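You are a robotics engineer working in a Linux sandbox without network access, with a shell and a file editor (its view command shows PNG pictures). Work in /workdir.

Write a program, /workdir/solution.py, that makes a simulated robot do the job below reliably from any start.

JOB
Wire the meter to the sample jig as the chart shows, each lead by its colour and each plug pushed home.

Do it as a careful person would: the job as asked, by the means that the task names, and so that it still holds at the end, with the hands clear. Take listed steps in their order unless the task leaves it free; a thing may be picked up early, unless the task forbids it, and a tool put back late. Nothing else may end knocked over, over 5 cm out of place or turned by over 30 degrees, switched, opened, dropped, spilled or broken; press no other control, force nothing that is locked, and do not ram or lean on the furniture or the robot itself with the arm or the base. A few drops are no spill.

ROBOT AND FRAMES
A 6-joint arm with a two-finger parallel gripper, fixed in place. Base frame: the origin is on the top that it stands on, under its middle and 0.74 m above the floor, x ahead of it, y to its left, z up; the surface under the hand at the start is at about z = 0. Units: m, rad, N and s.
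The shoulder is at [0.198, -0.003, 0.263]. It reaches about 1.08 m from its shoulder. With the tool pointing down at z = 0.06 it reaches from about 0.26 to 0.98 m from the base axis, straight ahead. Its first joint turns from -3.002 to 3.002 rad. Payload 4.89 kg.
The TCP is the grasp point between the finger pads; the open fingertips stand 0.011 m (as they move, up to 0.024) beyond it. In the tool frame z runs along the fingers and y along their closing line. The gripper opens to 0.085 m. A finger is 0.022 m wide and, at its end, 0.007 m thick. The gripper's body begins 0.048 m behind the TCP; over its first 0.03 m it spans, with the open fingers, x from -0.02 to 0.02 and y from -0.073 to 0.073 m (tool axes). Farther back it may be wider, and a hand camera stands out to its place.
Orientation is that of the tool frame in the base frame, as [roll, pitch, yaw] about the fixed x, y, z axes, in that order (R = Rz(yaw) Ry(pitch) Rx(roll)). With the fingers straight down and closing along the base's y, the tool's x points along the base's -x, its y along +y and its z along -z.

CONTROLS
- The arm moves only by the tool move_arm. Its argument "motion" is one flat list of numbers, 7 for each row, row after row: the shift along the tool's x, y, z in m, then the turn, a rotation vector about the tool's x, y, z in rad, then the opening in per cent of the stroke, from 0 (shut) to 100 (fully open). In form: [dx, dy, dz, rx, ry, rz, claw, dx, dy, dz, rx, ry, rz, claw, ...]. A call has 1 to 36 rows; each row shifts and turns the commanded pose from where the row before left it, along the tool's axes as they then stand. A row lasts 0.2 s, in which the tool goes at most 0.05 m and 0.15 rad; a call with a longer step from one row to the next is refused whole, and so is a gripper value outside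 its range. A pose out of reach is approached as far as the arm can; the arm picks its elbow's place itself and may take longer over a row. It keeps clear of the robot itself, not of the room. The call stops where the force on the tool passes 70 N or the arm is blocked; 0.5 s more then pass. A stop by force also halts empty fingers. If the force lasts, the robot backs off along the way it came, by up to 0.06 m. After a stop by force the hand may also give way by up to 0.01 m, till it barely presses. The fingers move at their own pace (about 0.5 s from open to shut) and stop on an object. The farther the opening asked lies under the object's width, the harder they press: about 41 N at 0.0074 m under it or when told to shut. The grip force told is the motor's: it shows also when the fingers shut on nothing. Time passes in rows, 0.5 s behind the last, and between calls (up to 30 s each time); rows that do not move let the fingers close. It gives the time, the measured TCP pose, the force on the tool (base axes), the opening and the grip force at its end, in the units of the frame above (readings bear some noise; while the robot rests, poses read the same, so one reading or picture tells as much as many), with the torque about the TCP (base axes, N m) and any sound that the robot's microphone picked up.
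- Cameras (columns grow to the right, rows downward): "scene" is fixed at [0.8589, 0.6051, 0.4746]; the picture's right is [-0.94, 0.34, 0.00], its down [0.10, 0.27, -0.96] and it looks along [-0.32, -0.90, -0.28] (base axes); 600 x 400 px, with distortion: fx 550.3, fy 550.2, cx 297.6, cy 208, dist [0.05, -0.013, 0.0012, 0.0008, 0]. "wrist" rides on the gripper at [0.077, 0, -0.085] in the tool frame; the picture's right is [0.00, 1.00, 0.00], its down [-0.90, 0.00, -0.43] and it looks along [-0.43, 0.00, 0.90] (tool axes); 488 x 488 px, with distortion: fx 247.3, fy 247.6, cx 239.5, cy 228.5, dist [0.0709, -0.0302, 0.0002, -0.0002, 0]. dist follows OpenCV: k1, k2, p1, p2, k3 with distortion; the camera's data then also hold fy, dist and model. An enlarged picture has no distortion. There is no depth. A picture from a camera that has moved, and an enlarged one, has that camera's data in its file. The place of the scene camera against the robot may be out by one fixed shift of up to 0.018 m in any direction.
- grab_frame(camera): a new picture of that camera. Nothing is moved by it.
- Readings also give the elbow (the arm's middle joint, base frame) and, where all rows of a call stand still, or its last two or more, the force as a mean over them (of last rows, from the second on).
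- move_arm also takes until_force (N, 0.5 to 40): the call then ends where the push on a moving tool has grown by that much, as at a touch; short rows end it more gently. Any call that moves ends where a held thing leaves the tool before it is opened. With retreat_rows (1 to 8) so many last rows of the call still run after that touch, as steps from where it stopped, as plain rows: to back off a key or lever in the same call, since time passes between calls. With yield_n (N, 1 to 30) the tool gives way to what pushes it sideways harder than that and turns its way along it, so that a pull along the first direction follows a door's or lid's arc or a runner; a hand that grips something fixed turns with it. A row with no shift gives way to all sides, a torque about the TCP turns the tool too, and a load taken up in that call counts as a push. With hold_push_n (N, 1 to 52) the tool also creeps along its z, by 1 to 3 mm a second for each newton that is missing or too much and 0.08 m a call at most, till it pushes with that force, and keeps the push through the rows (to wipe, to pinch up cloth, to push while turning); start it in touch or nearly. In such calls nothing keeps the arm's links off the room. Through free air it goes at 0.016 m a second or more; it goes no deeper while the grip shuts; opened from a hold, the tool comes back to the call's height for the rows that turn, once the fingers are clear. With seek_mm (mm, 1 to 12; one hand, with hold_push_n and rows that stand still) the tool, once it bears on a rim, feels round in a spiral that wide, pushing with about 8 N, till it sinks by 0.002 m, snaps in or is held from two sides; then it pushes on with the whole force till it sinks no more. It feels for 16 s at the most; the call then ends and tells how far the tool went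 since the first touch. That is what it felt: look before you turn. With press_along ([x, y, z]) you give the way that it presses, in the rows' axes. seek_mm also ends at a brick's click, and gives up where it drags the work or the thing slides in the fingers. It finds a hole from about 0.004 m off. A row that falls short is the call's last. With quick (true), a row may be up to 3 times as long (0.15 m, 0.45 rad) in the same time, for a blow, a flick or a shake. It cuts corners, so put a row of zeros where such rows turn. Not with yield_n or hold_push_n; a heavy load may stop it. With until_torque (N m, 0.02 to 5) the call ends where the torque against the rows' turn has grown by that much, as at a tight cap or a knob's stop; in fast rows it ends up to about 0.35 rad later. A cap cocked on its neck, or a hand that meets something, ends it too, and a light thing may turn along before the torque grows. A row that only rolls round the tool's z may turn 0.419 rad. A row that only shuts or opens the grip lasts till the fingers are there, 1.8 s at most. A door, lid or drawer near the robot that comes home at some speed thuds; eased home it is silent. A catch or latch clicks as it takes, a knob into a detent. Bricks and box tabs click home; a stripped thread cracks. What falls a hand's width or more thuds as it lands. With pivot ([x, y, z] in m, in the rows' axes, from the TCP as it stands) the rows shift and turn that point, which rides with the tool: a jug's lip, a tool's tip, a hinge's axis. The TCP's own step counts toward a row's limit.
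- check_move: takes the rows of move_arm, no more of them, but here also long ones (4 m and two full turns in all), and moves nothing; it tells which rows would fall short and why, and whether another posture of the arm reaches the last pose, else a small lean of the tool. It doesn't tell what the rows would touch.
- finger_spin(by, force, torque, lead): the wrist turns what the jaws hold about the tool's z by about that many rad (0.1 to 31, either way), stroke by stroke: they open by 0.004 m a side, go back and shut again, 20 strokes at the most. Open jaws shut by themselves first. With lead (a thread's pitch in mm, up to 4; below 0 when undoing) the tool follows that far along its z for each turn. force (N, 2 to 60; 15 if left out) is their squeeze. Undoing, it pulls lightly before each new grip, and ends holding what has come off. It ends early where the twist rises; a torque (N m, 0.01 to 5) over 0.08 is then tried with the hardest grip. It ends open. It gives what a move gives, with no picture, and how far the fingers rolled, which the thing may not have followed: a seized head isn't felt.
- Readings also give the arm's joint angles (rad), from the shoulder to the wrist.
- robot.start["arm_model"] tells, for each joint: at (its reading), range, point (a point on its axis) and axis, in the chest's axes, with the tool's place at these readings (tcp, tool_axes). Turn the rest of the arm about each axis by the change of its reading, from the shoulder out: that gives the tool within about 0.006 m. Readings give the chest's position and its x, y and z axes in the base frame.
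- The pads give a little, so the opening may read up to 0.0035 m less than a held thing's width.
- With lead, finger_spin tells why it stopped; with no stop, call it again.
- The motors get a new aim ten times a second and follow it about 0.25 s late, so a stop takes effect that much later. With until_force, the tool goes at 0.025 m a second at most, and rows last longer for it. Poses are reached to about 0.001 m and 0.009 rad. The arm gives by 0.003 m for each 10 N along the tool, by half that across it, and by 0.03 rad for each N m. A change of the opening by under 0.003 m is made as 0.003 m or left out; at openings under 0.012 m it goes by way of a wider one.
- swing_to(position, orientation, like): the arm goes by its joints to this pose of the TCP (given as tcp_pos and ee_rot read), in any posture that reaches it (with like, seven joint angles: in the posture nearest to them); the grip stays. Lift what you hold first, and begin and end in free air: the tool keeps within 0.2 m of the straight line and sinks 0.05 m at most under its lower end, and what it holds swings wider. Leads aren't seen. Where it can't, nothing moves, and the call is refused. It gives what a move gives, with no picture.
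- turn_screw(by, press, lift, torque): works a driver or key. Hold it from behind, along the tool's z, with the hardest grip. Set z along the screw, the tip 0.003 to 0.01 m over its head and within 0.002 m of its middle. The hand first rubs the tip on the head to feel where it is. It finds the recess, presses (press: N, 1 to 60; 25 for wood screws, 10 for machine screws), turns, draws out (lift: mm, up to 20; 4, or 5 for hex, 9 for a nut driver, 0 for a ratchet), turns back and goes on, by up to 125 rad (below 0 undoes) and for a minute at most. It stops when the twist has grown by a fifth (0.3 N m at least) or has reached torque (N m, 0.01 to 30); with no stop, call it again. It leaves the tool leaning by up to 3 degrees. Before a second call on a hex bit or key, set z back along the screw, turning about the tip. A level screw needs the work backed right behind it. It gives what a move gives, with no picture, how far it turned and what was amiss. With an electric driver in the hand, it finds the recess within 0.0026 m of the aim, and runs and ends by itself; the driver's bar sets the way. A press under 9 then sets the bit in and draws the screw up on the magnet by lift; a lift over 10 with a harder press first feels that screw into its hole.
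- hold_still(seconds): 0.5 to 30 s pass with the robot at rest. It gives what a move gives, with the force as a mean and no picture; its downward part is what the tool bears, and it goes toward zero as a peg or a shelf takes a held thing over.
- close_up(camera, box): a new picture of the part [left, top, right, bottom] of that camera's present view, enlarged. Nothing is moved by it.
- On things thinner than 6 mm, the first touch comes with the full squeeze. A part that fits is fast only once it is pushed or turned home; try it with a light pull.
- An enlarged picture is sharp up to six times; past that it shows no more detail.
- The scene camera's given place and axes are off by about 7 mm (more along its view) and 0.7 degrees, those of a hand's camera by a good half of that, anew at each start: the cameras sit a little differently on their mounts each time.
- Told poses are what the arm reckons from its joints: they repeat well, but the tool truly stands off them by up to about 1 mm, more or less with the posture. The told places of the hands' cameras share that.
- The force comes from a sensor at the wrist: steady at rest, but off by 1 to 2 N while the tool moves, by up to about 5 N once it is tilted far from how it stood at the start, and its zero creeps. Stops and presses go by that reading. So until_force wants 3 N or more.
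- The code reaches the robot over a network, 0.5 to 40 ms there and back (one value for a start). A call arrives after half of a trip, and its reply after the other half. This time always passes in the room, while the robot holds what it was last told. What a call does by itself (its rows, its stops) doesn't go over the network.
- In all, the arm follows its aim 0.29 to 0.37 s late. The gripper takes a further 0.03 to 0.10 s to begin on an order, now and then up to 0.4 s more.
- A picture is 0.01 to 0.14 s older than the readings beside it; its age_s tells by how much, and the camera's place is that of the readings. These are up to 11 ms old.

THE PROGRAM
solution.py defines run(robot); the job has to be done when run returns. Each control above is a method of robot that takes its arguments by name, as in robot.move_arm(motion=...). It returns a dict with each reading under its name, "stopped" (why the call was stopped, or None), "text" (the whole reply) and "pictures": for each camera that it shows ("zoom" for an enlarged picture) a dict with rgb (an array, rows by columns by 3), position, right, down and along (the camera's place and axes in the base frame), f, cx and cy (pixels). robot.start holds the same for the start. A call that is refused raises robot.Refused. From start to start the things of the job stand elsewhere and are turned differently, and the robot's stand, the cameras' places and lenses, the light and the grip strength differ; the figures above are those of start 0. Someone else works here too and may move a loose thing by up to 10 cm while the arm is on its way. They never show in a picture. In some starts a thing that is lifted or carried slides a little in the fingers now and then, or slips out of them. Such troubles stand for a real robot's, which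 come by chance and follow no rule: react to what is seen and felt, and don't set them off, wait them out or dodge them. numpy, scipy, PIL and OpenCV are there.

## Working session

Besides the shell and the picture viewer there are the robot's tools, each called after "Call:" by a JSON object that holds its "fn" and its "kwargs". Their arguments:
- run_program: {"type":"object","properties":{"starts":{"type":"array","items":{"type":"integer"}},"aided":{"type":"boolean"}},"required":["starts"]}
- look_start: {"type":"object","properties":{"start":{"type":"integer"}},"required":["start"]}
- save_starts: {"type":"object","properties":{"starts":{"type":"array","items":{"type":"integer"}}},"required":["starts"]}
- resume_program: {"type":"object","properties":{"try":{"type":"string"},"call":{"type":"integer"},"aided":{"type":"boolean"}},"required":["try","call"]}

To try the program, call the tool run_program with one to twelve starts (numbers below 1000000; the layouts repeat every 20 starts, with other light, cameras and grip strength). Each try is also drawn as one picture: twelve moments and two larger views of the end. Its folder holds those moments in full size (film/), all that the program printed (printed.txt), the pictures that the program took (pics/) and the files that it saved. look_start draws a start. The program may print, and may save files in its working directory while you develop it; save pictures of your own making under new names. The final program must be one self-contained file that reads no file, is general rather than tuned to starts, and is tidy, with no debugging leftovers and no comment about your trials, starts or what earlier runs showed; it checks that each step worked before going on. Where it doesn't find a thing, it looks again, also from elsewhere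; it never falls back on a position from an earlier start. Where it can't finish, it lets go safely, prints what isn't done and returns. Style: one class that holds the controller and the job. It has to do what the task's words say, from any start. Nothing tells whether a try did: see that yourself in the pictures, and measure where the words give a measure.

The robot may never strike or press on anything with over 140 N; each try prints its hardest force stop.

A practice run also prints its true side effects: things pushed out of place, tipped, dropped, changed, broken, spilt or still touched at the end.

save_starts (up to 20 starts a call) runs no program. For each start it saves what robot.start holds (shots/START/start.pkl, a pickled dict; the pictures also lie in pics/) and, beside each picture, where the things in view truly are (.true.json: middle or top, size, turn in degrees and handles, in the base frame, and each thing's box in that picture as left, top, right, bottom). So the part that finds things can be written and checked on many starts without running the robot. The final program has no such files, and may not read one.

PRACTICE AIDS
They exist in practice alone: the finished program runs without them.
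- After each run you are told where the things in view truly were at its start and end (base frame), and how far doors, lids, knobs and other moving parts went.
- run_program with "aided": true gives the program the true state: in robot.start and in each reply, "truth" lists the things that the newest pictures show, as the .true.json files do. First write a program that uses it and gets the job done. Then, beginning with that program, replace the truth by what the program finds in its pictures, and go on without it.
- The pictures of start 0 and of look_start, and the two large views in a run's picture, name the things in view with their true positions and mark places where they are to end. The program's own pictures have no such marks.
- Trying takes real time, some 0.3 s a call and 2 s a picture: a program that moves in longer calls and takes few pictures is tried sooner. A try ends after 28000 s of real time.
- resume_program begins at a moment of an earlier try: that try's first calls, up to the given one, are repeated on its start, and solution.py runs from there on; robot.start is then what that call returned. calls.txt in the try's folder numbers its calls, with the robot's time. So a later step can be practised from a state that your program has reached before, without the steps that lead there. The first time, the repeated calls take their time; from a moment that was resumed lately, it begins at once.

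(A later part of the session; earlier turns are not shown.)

Call:
{"fn": "run_program", "kwargs": {"starts": [243,245,246,248,249,252,254,257,262,270,272,279]}}

```text
start 243: the program ran to its end; ended at 1084 s after 718 calls; force stops 0; side effects: none; picture: runs/047_start243/film.png
truly, at the start (base frame, m): red lead middle [0.519, -0.426, 0.003]; red plug middle [0.514, -0.694, 0.006], turned 179.0 degrees; red plug middle [0.526, -0.158, 0.006], turned -1.0 degrees; yellow lead middle [0.473, -0.365, 0.003]; yellow plug middle [0.468, -0.633, 0.006], turned -2.0 degrees; yellow plug middle [0.477, -0.097, 0.006], turned 180.0 degrees; blue lead middle [0.436, -0.466, 0.005]; blue plug middle [0.387, -0.727, 0.006], turned 179.0 degrees; blue plug middle [0.54, -0.221, 0.006], turned -32.0 degrees; black lead middle [0.391, -0.367, 0.003]; black plug middle [0.403, -0.633, 0.007], turned 178.0 degrees; black plug middle [0.406, -0.101, 0.007], turned 171.0 degrees; green lead middle [0.362, -0.359, 0.003]; green plug middle [0.352, -0.627, 0.007], turned -178.0 degrees; green plug middle [0.372, -0.091, 0.007], turned -121.0 degrees; wiring chart middle [-0.027, -0.445, 0.133], turned 76.0 degrees
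truly, at the end (base frame, m): red lead middle [0.274, -0.512, 0.088]; red plug middle [0.28, -0.64, 0.062], turned -130.0 degrees; red plug middle [0.28, -0.34, 0.062], turned 2.0 degrees; yellow lead middle [0.301, -0.461, 0.071]; yellow plug middle [0.28, -0.595, 0.062], turned -141.0 degrees; yellow plug middle [0.28, -0.295, 0.062], turned 3.0 degrees; blue lead middle [0.296, -0.366, 0.068]; blue plug middle [0.28, -0.55, 0.062], turned -171.0 degrees; blue plug middle [0.28, -0.205, 0.062], turned -13.0 degrees; black lead middle [0.273, -0.322, 0.105]; black plug middle [0.28, -0.505, 0.062], turned 179.0 degrees; black plug middle [0.28, -0.16, 0.062], turned -67.0 degrees; green lead middle [0.301, -0.322, 0.074]; green plug middle [0.28, -0.46, 0.062], turned 164.0 degrees; green plug middle [0.28, -0.25, 0.062], turned -9.0 degrees
All five leads are wired as the chart shows.

start 245: the program ran to its end; ended at 981 s after 658 calls; force stops 0; side effects: none; picture: runs/047_start245/film.png
truly, at the start (base frame, m): red lead middle [0.517, -0.543, 0.003]; red plug middle [0.524, -0.811, 0.007], turned -1.0 degrees; red plug middle [0.51, -0.275, 0.007], turned -169.0 degrees; yellow lead middle [0.554, -0.509, 0.003]; yellow plug middle [0.555, -0.777, 0.006], turned 0.0 degrees; yellow plug middle [0.553, -0.241, 0.006], turned -179.0 degrees; blue lead middle [0.536, -0.415, 0.003]; blue plug middle [0.583, -0.675, 0.006], turned 25.0 degrees; blue plug middle [0.528, -0.148, 0.007], turned -179.0 degrees; black lead middle [0.489, -0.423, 0.003]; black plug middle [0.486, -0.691, 0.007], turned -173.0 degrees; black plug middle [0.492, -0.155, 0.007], turned -177.0 degrees; green lead middle [0.456, -0.512, 0.003];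 green plug middle [0.427, -0.778, 0.007], turned 168.0 degrees; green plug middle [0.473, -0.244, 0.007], turned -19.0 degrees
truly, at the end (base frame, m): red lead middle [0.314, -0.52, 0.101]; red plug middle [0.38, -0.69, 0.062], turned -174.0 degrees; red plug middle [0.38, -0.39, 0.062], turned -59.0 degrees; yellow lead middle [0.4, -0.472, 0.085]; yellow plug middle [0.38, -0.645, 0.062], turned 177.0 degrees; yellow plug middle [0.38, -0.345, 0.062], turned -43.0 degrees; blue lead middle [0.377, -0.437, 0.098]; blue plug middle [0.38, -0.6, 0.062], turned -153.0 degrees; blue plug middle [0.38, -0.255, 0.062], turned 23.0 degrees; black lead middle [0.32, -0.376, 0.123]; black plug middle [0.38, -0.555, 0.062], turned 179.0 degrees; black plug middle [0.38, -0.21, 0.062], turned -45.0 degrees; green lead middle [0.399, -0.459, 0.076]; green plug middle [0.38, -0.51, 0.062], turned -177.0 degrees; green plug middle [0.38, -0.3, 0.062], turned -44.0 degrees
All five leads are wired as the chart shows.

start 246: the program ran to its end; ended at 1135 s after 727 calls; force stops 0; side effects: none; picture: runs/047_start246/film.png
truly, at the start (base frame, m): red lead middle [0.592, -0.413, 0.003]; red plug middle [0.588, -0.681, 0.007], turned -13.0 degrees; red plug middle [0.596, -0.145, 0.007], turned -100.0 degrees; yellow lead middle [0.577, -0.328, 0.003]; yellow plug middle [0.566, -0.596, 0.006], turned -3.0 degrees; yellow plug middle [0.587, -0.06, 0.006], turned 178.0 degrees; blue lead middle [0.538, -0.306, 0.003]; blue plug middle [0.551, -0.573, 0.006], turned 5.0 degrees; blue plug middle [0.538, -0.038, 0.006], turned 180.0 degrees; black lead middle [0.503, -0.331, 0.003]; black plug middle [0.501, -0.594, 0.007], turned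 6.0 degrees; black plug middle [0.506, -0.067, 0.007], turned -177.0 degrees; green lead middle [0.508, -0.439, 0.004]; green plug middle [0.55, -0.702, 0.006], turned 13.0 degrees; green plug middle [0.46, -0.179, 0.006], turned -178.0 degrees; wiring chart middle [0.06, -0.469, 0.133], turned 94.0 degrees
truly, at the end (base frame, m): red lead middle [0.363, -0.463, 0.097]; red plug middle [0.38, -0.59, 0.062], turned -128.0 degrees; red plug middle [0.38, -0.29, 0.062], turned 2.0 degrees; yellow lead middle [0.366, -0.421, 0.085]; yellow plug middle [0.38, -0.545, 0.062], turned -153.0 degrees; yellow plug middle [0.38, -0.245, 0.062], turned 10.0 degrees; blue lead middle [0.401, -0.331, 0.081]; blue plug middle [0.38, -0.5, 0.062], turned -135.0 degrees; blue plug middle [0.38, -0.155, 0.062], turned 2.0 degrees; black lead middle [0.319, -0.278, 0.105]; black plug middle [0.38, -0.455, 0.062], turned -179.0 degrees; black plug middle [0.38, -0.11, 0.062], turned -39.0 degrees; green lead middle [0.328, -0.323, 0.077]; green plug middle [0.38, -0.41, 0.062], turned 170.0 degrees; green plug middle [0.38, -0.2, 0.062], turned 20.0 degrees
All five leads are wired as the chart shows.

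start 248: the program ran to its end; ended at 951 s after 612 calls; force stops 0; side effects: none; picture: runs/047_start248/film.png
truly, at the start (base frame, m): red lead middle [0.507, -0.527, 0.003]; red plug middle [0.499, -0.795, 0.007], turned -10.0 degrees; red plug middle [0.515, -0.259, 0.007], turned -117.0 degrees; yellow lead middle [0.462, -0.474, 0.003]; yellow plug middle [0.462, -0.742, 0.006], turned -1.0 degrees; yellow plug middle [0.462, -0.206, 0.006], turned -179.0 degrees; blue lead middle [0.399, -0.412, 0.003]; blue plug middle [0.406, -0.68, 0.006], turned 1.0 degrees; blue plug middle [0.391, -0.144, 0.006], turned -178.0 degrees; black lead middle [0.358, -0.579, 0.003]; black plug middle [0.344, -0.841, 0.007], turned 8.0 degrees; black plug middle [0.383, -0.314, 0.007], turned 177.0 degrees; green lead middle [0.348, -0.481, 0.004]; green plug middle [0.38, -0.742, 0.006], turned -163.0 degrees; green plug middle [0.356, -0.214, 0.006], turned 2.0 degrees; wiring chart middle [-0.029, -0.547, 0.133], turned 86.0 degrees
truly, at the end (base frame, m): red lead middle [0.212, -0.603, 0.103]; red plug middle [0.28, -0.74, 0.062], turned -128.0 degrees; red plug middle [0.28, -0.44, 0.062], turned -2.0 degrees; yellow lead middle [0.207, -0.554, 0.128]; yellow plug middle [0.28, -0.695, 0.062], turned -145.0 degrees; yellow plug middle [0.28, -0.395, 0.062], turned -4.0 degrees; blue lead middle [0.263, -0.487, 0.091]; blue plug middle [0.28, -0.65, 0.062], turned -129.0 degrees; blue plug middle [0.28, -0.305, 0.062], turned 11.0 degrees; black lead middle [0.287, -0.459, 0.094]; black plug middle [0.28, -0.605, 0.062], turned -179.0 degrees; black plug middle [0.28, -0.26, 0.062], turned 45.0 degrees; green lead middle [0.267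, -0.481, 0.102]; green plug middle [0.28, -0.56, 0.062], turned -143.0 degrees; green plug middle [0.28, -0.35, 0.062], turned 4.0 degrees
All five leads are wired as the chart shows.

start 249: the program ran to its end; ended at 1097 s after 706 calls; force stops 0; side effects: none; picture: runs/047_start249/film.png
truly, at the start (base frame, m): red lead middle [0.549, -0.559, 0.003]; red plug middle [0.558, -0.827, 0.007], turned -7.0 degrees; red plug middle [0.539, -0.291, 0.007], turned -133.0 degrees; yellow lead middle [0.528, -0.487, 0.003]; yellow plug middle [0.528, -0.755, 0.006], turned -1.0 degrees; yellow plug middle [0.528, -0.219, 0.006], turned -179.0 degrees; blue lead middle [0.466, -0.565, 0.003]; blue plug middle [0.467, -0.833, 0.006], turned 0.0 degrees; blue plug middle [0.464, -0.297, 0.006], turned -179.0 degrees; black lead middle [0.436, -0.457, 0.003]; black plug middle [0.436, -0.725, 0.007], turned -173.0 degrees; black plug middle [0.436, -0.189, 0.007], turned -177.0 degrees; green lead middle [0.41, -0.556, 0.003]; green plug middle [0.415, -0.824, 0.007], turned -176.0 degrees; green plug middle [0.405, -0.288, 0.007], turned -38.0 degrees
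truly, at the end (base frame, m): red lead middle [0.334, -0.607, 0.093]; red plug middle [0.33, -0.74, 0.062], turned -119.0 degrees; red plug middle [0.33, -0.44, 0.062], turned 1.0 degrees; yellow lead middle [0.355, -0.558, 0.058]; yellow plug middle [0.33, -0.695, 0.062], turned 169.0 degrees; yellow plug middle [0.33, -0.395, 0.062], turned 10.0 degrees; blue lead middle [0.352, -0.465, 0.062]; blue plug middle [0.33, -0.65, 0.062], turned 169.0 degrees; blue plug middle [0.33, -0.305, 0.062], turned 9.0 degrees; black lead middle [0.327, -0.423, 0.092]; black plug middle [0.33, -0.605, 0.062], turned -176.0 degrees; black plug middle [0.33, -0.26, 0.062], turned -64.0 degrees; green lead middle [0.355, -0.512, 0.074]; green plug middle [0.33, -0.56, 0.062], turned -178.0 degrees; green plug middle [0.33, -0.35, 0.062], turned -31.0 degrees
All five leads are wired as the chart shows.

start 252: the program ran to its end; ended at 1026 s after 658 calls; force stops 0; side effects: none; picture: runs/047_start252/film.png
truly, at the start (base frame, m): red lead middle [0.529, -0.534, 0.003]; red plug middle [0.508, -0.801, 0.007], turned -18.0 degrees; red plug middle [0.551, -0.267, 0.007], turned -84.0 degrees; yellow lead middle [0.522, -0.414, 0.003]; yellow plug middle [0.514, -0.681, 0.006], turned -3.0 degrees; yellow plug middle [0.53, -0.146, 0.006], turned 179.0 degrees; blue lead middle [0.481, -0.417, 0.003]; blue plug middle [0.469, -0.685, 0.006], turned -3.0 degrees; blue plug middle [0.493, -0.15, 0.006], turned 178.0 degrees; black lead middle [0.448, -0.549, 0.005]; black plug middle [0.416, -0.784, 0.006], turned 26.0 degrees; black plug middle [0.425, -0.328, 0.006], turned -138.0 degrees; green lead middle [0.417, -0.472, 0.003]; green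 plug middle [0.436, -0.739, 0.007], turned 180.0 degrees; green plug middle [0.398, -0.204, 0.007], turned 0.0 degrees; wiring chart middle [0.059, -0.559, 0.133], turned 93.0 degrees
truly, at the end (base frame, m): red lead middle [0.294, -0.567, 0.095]; red plug middle [0.33, -0.69, 0.062], turned -124.0 degrees; red plug middle [0.33, -0.39, 0.062], turned -1.0 degrees; yellow lead middle [0.354, -0.502, 0.064]; yellow plug middle [0.33, -0.645, 0.062], turned -172.0 degrees; yellow plug middle [0.33, -0.345, 0.062], turned 5.0 degrees; blue lead middle [0.327, -0.435, 0.088]; blue plug middle [0.33, -0.6, 0.062], turned -143.0 degrees; blue plug middle [0.33, -0.255, 0.062], turned 2.0 degrees; black lead middle [0.337, -0.411, 0.085]; black plug middle [0.33, -0.555, 0.062], turned 171.0 degrees; black plug middle [0.33, -0.21, 0.062], turned -148.0 degrees; green lead middle [0.343, -0.416, 0.075]; green plug middle [0.33, -0.51, 0.062], turned -179.0 degrees; green plug middle [0.33, -0.3, 0.062], turned 57.0 degrees
All five leads are wired as the chart shows.

start 254: the program ran to its end; ended at 980 s after 630 calls; force stops 0; side effects: none; picture: runs/047_start254/film.png
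truly, at the start (base frame, m): red lead middle [0.596, -0.504, 0.003]; red plug middle [0.589, -0.772, 0.007], turned -10.0 degrees; red plug middle [0.602, -0.236, 0.007], turned -117.0 degrees; yellow lead middle [0.555, -0.435, 0.003]; yellow plug middle [0.555, -0.703, 0.006], turned -1.0 degrees; yellow plug middle [0.555, -0.167, 0.006], turned -179.0 degrees; blue lead middle [0.521, -0.45, 0.003]; blue plug middle [0.521, -0.718, 0.006], turned -1.0 degrees; blue plug middle [0.521, -0.182, 0.006], turned -179.0 degrees; black lead middle [0.504, -0.558, 0.003]; black plug middle [0.502, -0.827, 0.007], turned -175.0 degrees; black plug middle [0.511, -0.29, 0.007], turned 179.0 degrees; green lead middle [0.472, -0.449, 0.003]; green plug middle [0.473, -0.717, 0.007], turned -176.0 degrees; green plug middle [0.469, -0.181, 0.007], turned -35.0 degrees
truly, at the end (base frame, m): red lead middle [0.365, -0.561, 0.089]; red plug middle [0.38, -0.69, 0.062], turned -122.0 degrees; red plug middle [0.38, -0.39, 0.062], turned 1.0 degrees; yellow lead middle [0.305, -0.502, 0.09]; yellow plug middle [0.38, -0.645, 0.062], turned -156.0 degrees; yellow plug middle [0.38, -0.345, 0.062], turned 8.0 degrees; blue lead middle [0.367, -0.423, 0.107]; blue plug middle [0.38, -0.6, 0.062], turned 178.0 degrees; blue plug middle [0.38, -0.255, 0.062], turned -62.0 degrees; black lead middle [0.406, -0.402, 0.075]; black plug middle [0.38, -0.555, 0.062], turned -178.0 degrees; black plug middle [0.38, -0.21, 0.062], turned -99.0 degrees; green lead middle [0.391, -0.449, 0.081]; green plug middle [0.38, -0.51, 0.062], turned -113.0 degrees; green plug middle [0.38, -0.3, 0.062], turned 3.0 degrees
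All five leads are wired as the chart shows.

start 257: the program ran to its end; ended at 974 s after 632 calls; force stops 0; side effects: none; picture: runs/047_start257/film.png
truly, at the start (base frame, m): red lead middle [0.607, -0.478, 0.003]; red plug middle [0.615, -0.746, 0.007], turned -7.0 degrees; red plug middle [0.599, -0.21, 0.007], turned -114.0 degrees; yellow lead middle [0.553, -0.276, 0.003]; yellow plug middle [0.549, -0.544, 0.006], turned -1.0 degrees; yellow plug middle [0.555, -0.008, 0.006], turned 180.0 degrees; blue lead middle [0.518, -0.462, 0.003]; blue plug middle [0.504, -0.729, 0.006], turned -3.0 degrees; blue plug middle [0.531, -0.194, 0.006], turned 178.0 degrees; black lead middle [0.454, -0.427, 0.003]; black plug middle [0.412, -0.692, 0.006], turned -18.0 degrees; black plug middle [0.489, -0.162, 0.006], turned 171.0 degrees; green lead middle [0.48, -0.33, 0.003]; green plug middle [0.446, -0.596, 0.007], turned -180.0 degrees; green plug middle [0.515, -0.064, 0.007], turned -154.0 degrees
truly, at the end (base frame, m): red lead middle [0.344, -0.419, 0.1]; red plug middle [0.38, -0.59, 0.062], turned 178.0 degrees; red plug middle [0.38, -0.29, 0.062], turned -57.0 degrees; yellow lead middle [0.4, -0.398, 0.058]; yellow plug middle [0.38, -0.545, 0.062], turned 134.0 degrees; yellow plug middle [0.38, -0.245, 0.062], turned 10.0 degrees; blue lead middle [0.32, -0.338, 0.095]; blue plug middle [0.38, -0.5, 0.062], turned 179.0 degrees; blue plug middle [0.38, -0.155, 0.062], turned 31.0 degrees; black lead middle [0.385, -0.317, 0.089]; black plug middle [0.38, -0.455, 0.062], turned 179.0 degrees; black plug middle [0.38, -0.11, 0.062], turned -87.0 degrees; green lead middle [0.401, -0.29, 0.08]; green plug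 middle [0.38, -0.41, 0.062], turned -174.0 degrees; green plug middle [0.38, -0.2, 0.062], turned -27.0 degrees
All five leads are wired as the chart shows.

start 262: the program ran to its end; ended at 999 s after 674 calls; force stops 0; side effects: none; picture: runs/047_start262/film.png
truly, at the start (base frame, m): red lead middle [0.574, -0.362, 0.003]; red plug middle [0.613, -0.612, 0.006], turned 166.0 degrees; red plug middle [0.522, -0.109, 0.006], turned -1.0 degrees; yellow lead middle [0.567, -0.462, 0.004]; yellow plug middle [0.568, -0.727, 0.006], turned -180.0 degrees; yellow plug middle [0.572, -0.199, 0.006], turned 12.0 degrees; blue lead middle [0.624, -0.506, 0.002]; blue plug middle [0.587, -0.761, 0.006], turned -173.0 degrees; blue plug middle [0.612, -0.272, 0.006], turned 41.0 degrees; black lead middle [0.464, -0.549, 0.003]; black plug middle [0.434, -0.815, 0.007], turned -24.0 degrees; black plug middle [0.494, -0.283, 0.007], turned 178.0 degrees; green lead middle [0.442, -0.401, 0.003]; green plug middle [0.479, -0.664, 0.007], turned -164.0 degrees; green plug middle [0.428, -0.134, 0.006], turned 2.0 degrees; wiring chart middle [0.084, -0.481, 0.133], turned 83.0 degrees
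truly, at the end (base frame, m): red lead middle [0.396, -0.521, 0.061]; red plug middle [0.38, -0.69, 0.062], turned 130.0 degrees; red plug middle [0.38, -0.39, 0.062], turned 2.0 degrees; yellow lead middle [0.307, -0.51, 0.092]; yellow plug middle [0.38, -0.645, 0.062], turned -116.0 degrees; yellow plug middle [0.38, -0.345, 0.062], turned -11.0 degrees; blue lead middle [0.395, -0.46, 0.077]; blue plug middle [0.38, -0.6, 0.062], turned -162.0 degrees; blue plug middle [0.38, -0.255, 0.062], turned -114.0 degrees; black lead middle [0.388, -0.416, 0.085]; black plug middle [0.38, -0.555, 0.062], turned 179.0 degrees; black plug middle [0.38, -0.21, 0.062], turned -72.0 degrees; green lead middle [0.374, -0.404, 0.098]; green plug middle [0.38, -0.51, 0.062], turned -49.0 degrees; green plug middle [0.38, -0.3, 0.062], turned -166.0 degrees
All five leads are wired as the chart shows.

start 270: the program ran to its end; ended at 1027 s after 679 calls; force stops 0; side effects: none; picture: runs/047_start270/film.png
truly, at the start (base frame, m): red lead middle [0.517, -0.57, 0.003]; red plug middle [0.418, -0.807, 0.006], turned 146.0 degrees; red plug middle [0.511, -0.309, 0.006], turned 12.0 degrees; yellow lead middle [0.452, -0.535, 0.004]; yellow plug middle [0.463, -0.793, 0.007], turned -10.0 degrees; yellow plug middle [0.455, -0.276, 0.006], turned 168.0 degrees; blue lead middle [0.483, -0.458, 0.003]; blue plug middle [0.495, -0.723, 0.01], turned -171.0 degrees; blue plug middle [0.518, -0.193, 0.006], turned -12.0 degrees; black lead middle [0.357, -0.378, 0.003]; black plug middle [0.376, -0.642, 0.007], turned -167.0 degrees; black plug middle [0.321, -0.122, 0.007], turned 27.0 degrees; green lead middle [0.374, -0.461, 0.003]; green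 plug middle [0.372, -0.729, 0.007], turned -176.0 degrees; green plug middle [0.376, -0.193, 0.007], turned -9.0 degrees; wiring chart middle [-0.077, -0.543, 0.133], turned 68.0 degrees
truly, at the end (base frame, m): red lead middle [0.273, -0.566, 0.093]; red plug middle [0.28, -0.69, 0.062], turned -117.0 degrees; red plug middle [0.28, -0.39, 0.062], turned 1.0 degrees; yellow lead middle [0.306, -0.504, 0.057]; yellow plug middle [0.28, -0.645, 0.062], turned 174.0 degrees; yellow plug middle [0.28, -0.345, 0.062], turned -44.0 degrees; blue lead middle [0.244, -0.438, 0.099]; blue plug middle [0.28, -0.6, 0.062], turned -169.0 degrees; blue plug middle [0.28, -0.255, 0.062], turned -6.0 degrees; black lead middle [0.219, -0.388, 0.092]; black plug middle [0.28, -0.555, 0.062], turned -136.0 degrees; black plug middle [0.28, -0.21, 0.062], turned -2.0 degrees; green lead middle [0.294, -0.41, 0.055]; green plug middle [0.28, -0.51, 0.062], turned 179.0 degrees; green plug middle [0.28, -0.3, 0.062], turned 102.0 degrees
All five leads are wired as the chart shows.

start 272: the program ran to its end; ended at 1167 s after 750 calls; force stops 0; side effects: none; picture: runs/047_start272/film.png
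truly, at the start (base frame, m): red lead middle [0.529, -0.534, 0.003]; red plug middle [0.508, -0.801, 0.007], turned -18.0 degrees; red plug middle [0.551, -0.267, 0.007], turned -84.0 degrees; yellow lead middle [0.522, -0.414, 0.003]; yellow plug middle [0.514, -0.681, 0.006], turned -3.0 degrees; yellow plug middle [0.53, -0.146, 0.006], turned 179.0 degrees; blue lead middle [0.481, -0.417, 0.003]; blue plug middle [0.469, -0.685, 0.006], turned -3.0 degrees; blue plug middle [0.493, -0.15, 0.006], turned 178.0 degrees; black lead middle [0.448, -0.549, 0.005]; black plug middle [0.416, -0.784, 0.006], turned 26.0 degrees; black plug middle [0.425, -0.328, 0.006], turned -138.0 degrees; green lead middle [0.417, -0.472, 0.003]; green plug middle [0.436, -0.739, 0.007], turned 180.0 degrees; green plug middle [0.398, -0.204, 0.007], turned 0.0 degrees
truly, at the end (base frame, m): red lead middle [0.26, -0.552, 0.102]; red plug middle [0.33, -0.69, 0.062], turned -121.0 degrees; red plug middle [0.33, -0.39, 0.062], turned 1.0 degrees; yellow lead middle [0.351, -0.501, 0.056]; yellow plug middle [0.33, -0.645, 0.062], turned -178.0 degrees; yellow plug middle [0.33, -0.345, 0.062], turned 11.0 degrees; blue lead middle [0.312, -0.44, 0.089]; blue plug middle [0.33, -0.6, 0.062], turned -134.0 degrees; blue plug middle [0.33, -0.255, 0.062], turned 9.0 degrees; black lead middle [0.344, -0.411, 0.083]; black plug middle [0.33, -0.555, 0.062], turned 178.0 degrees; black plug middle [0.33, -0.21, 0.062], turned -44.0 degrees; green lead middle [0.293, -0.433, 0.089]; green plug middle [0.33, -0.51, 0.062], turned -173.0 degrees; green plug middle [0.33, -0.3, 0.062], turned 84.0 degrees
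Setback: the black plug slipped out.
All five leads are wired as the chart shows.

start 279: the program ran to its end; ended at 1144 s after 727 calls; force stops 0; side effects: none; picture: runs/047_start279/film.png
truly, at the start (base frame, m): red lead middle [0.718, 0.082, 0.003]; red plug middle [0.913, -0.102, 0.007], turned 39.0 degrees; red plug middle [0.522, 0.265, 0.007], turned -69.0 degrees; yellow lead middle [0.776, -0.044, 0.003]; yellow plug middle [0.975, -0.223, 0.006], turned 48.0 degrees; yellow plug middle [0.576, 0.135, 0.006], turned -131.0 degrees; blue lead middle [0.703, -0.013, 0.003]; blue plug middle [0.892, -0.203, 0.006], turned 45.0 degrees; blue plug middle [0.513, 0.176, 0.006], turned -134.0 degrees; black lead middle [0.694, -0.071, 0.003]; black plug middle [0.882, -0.262, 0.007], turned -129.0 degrees; black plug middle [0.505, 0.119, 0.007], turned -132.0 degrees; green lead middle [0.595, -0.05, 0.003]; green plug middle [0.782, -0.242, 0.007], turned -135.0 degrees; green plug middle [0.407, 0.141, 0.007], turned 39.0 degrees; wiring chart middle [0.389, -0.309, 0.133], turned 132.0 degrees
truly, at the end (base frame, m): red lead middle [0.604, -0.239, 0.124]; red plug middle [0.756, -0.29, 0.062], turned -113.0 degrees; red plug middle [0.544, -0.078, 0.062], turned 42.0 degrees; yellow lead middle [0.605, -0.137, 0.085]; yellow plug middle [0.725, -0.258, 0.062], turned -138.0 degrees; yellow plug middle [0.513, -0.046, 0.062], turned 4.0 degrees; blue lead middle [0.557, -0.103, 0.087]; blue plug middle [0.693, -0.226, 0.062], turned -137.0 degrees; blue plug middle [0.449, 0.018, 0.062], turned -12.0 degrees; black lead middle [0.534, -0.093, 0.081]; black plug middle [0.661, -0.194, 0.062], turned -137.0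 degrees; black plug middle [0.417, 0.049, 0.062], turned 95.0 degrees; green lead middle [0.583, -0.075, 0.06]; green plug middle [0.629, -0.163, 0.062], turned -137.0 degrees; green plug middle [0.481, -0.014, 0.062], turned 131.0 degrees
All five leads are wired as the chart shows.
```

```bash
cd /workdir && md5sum solution.py final_045.py runs/047_start272/solution.py; ls runs/047_start272/film | tail -1; python - <<'E'
import cv2,glob
f=sorted(glob.glob('/workdir/runs/047_start272/pics/*_zoom.png'))[-2:]
cv2.imwrite('/tmp/end.png',cv2.hconcat([cv2.imread(x) for x in f]))
E
```

```text
0686b4bd3ff294be8582b288080286f4  solution.py
0686b4bd3ff294be8582b288080286f4  final_045.py
0686b4bd3ff294be8582b288080286f4  runs/047_start272/solution.py
11_1167s.png
```

View /tmp/end.png

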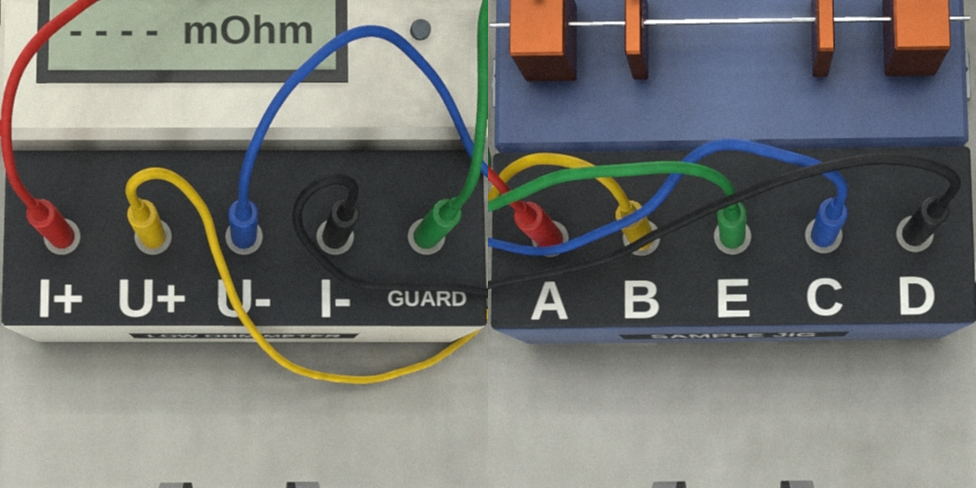

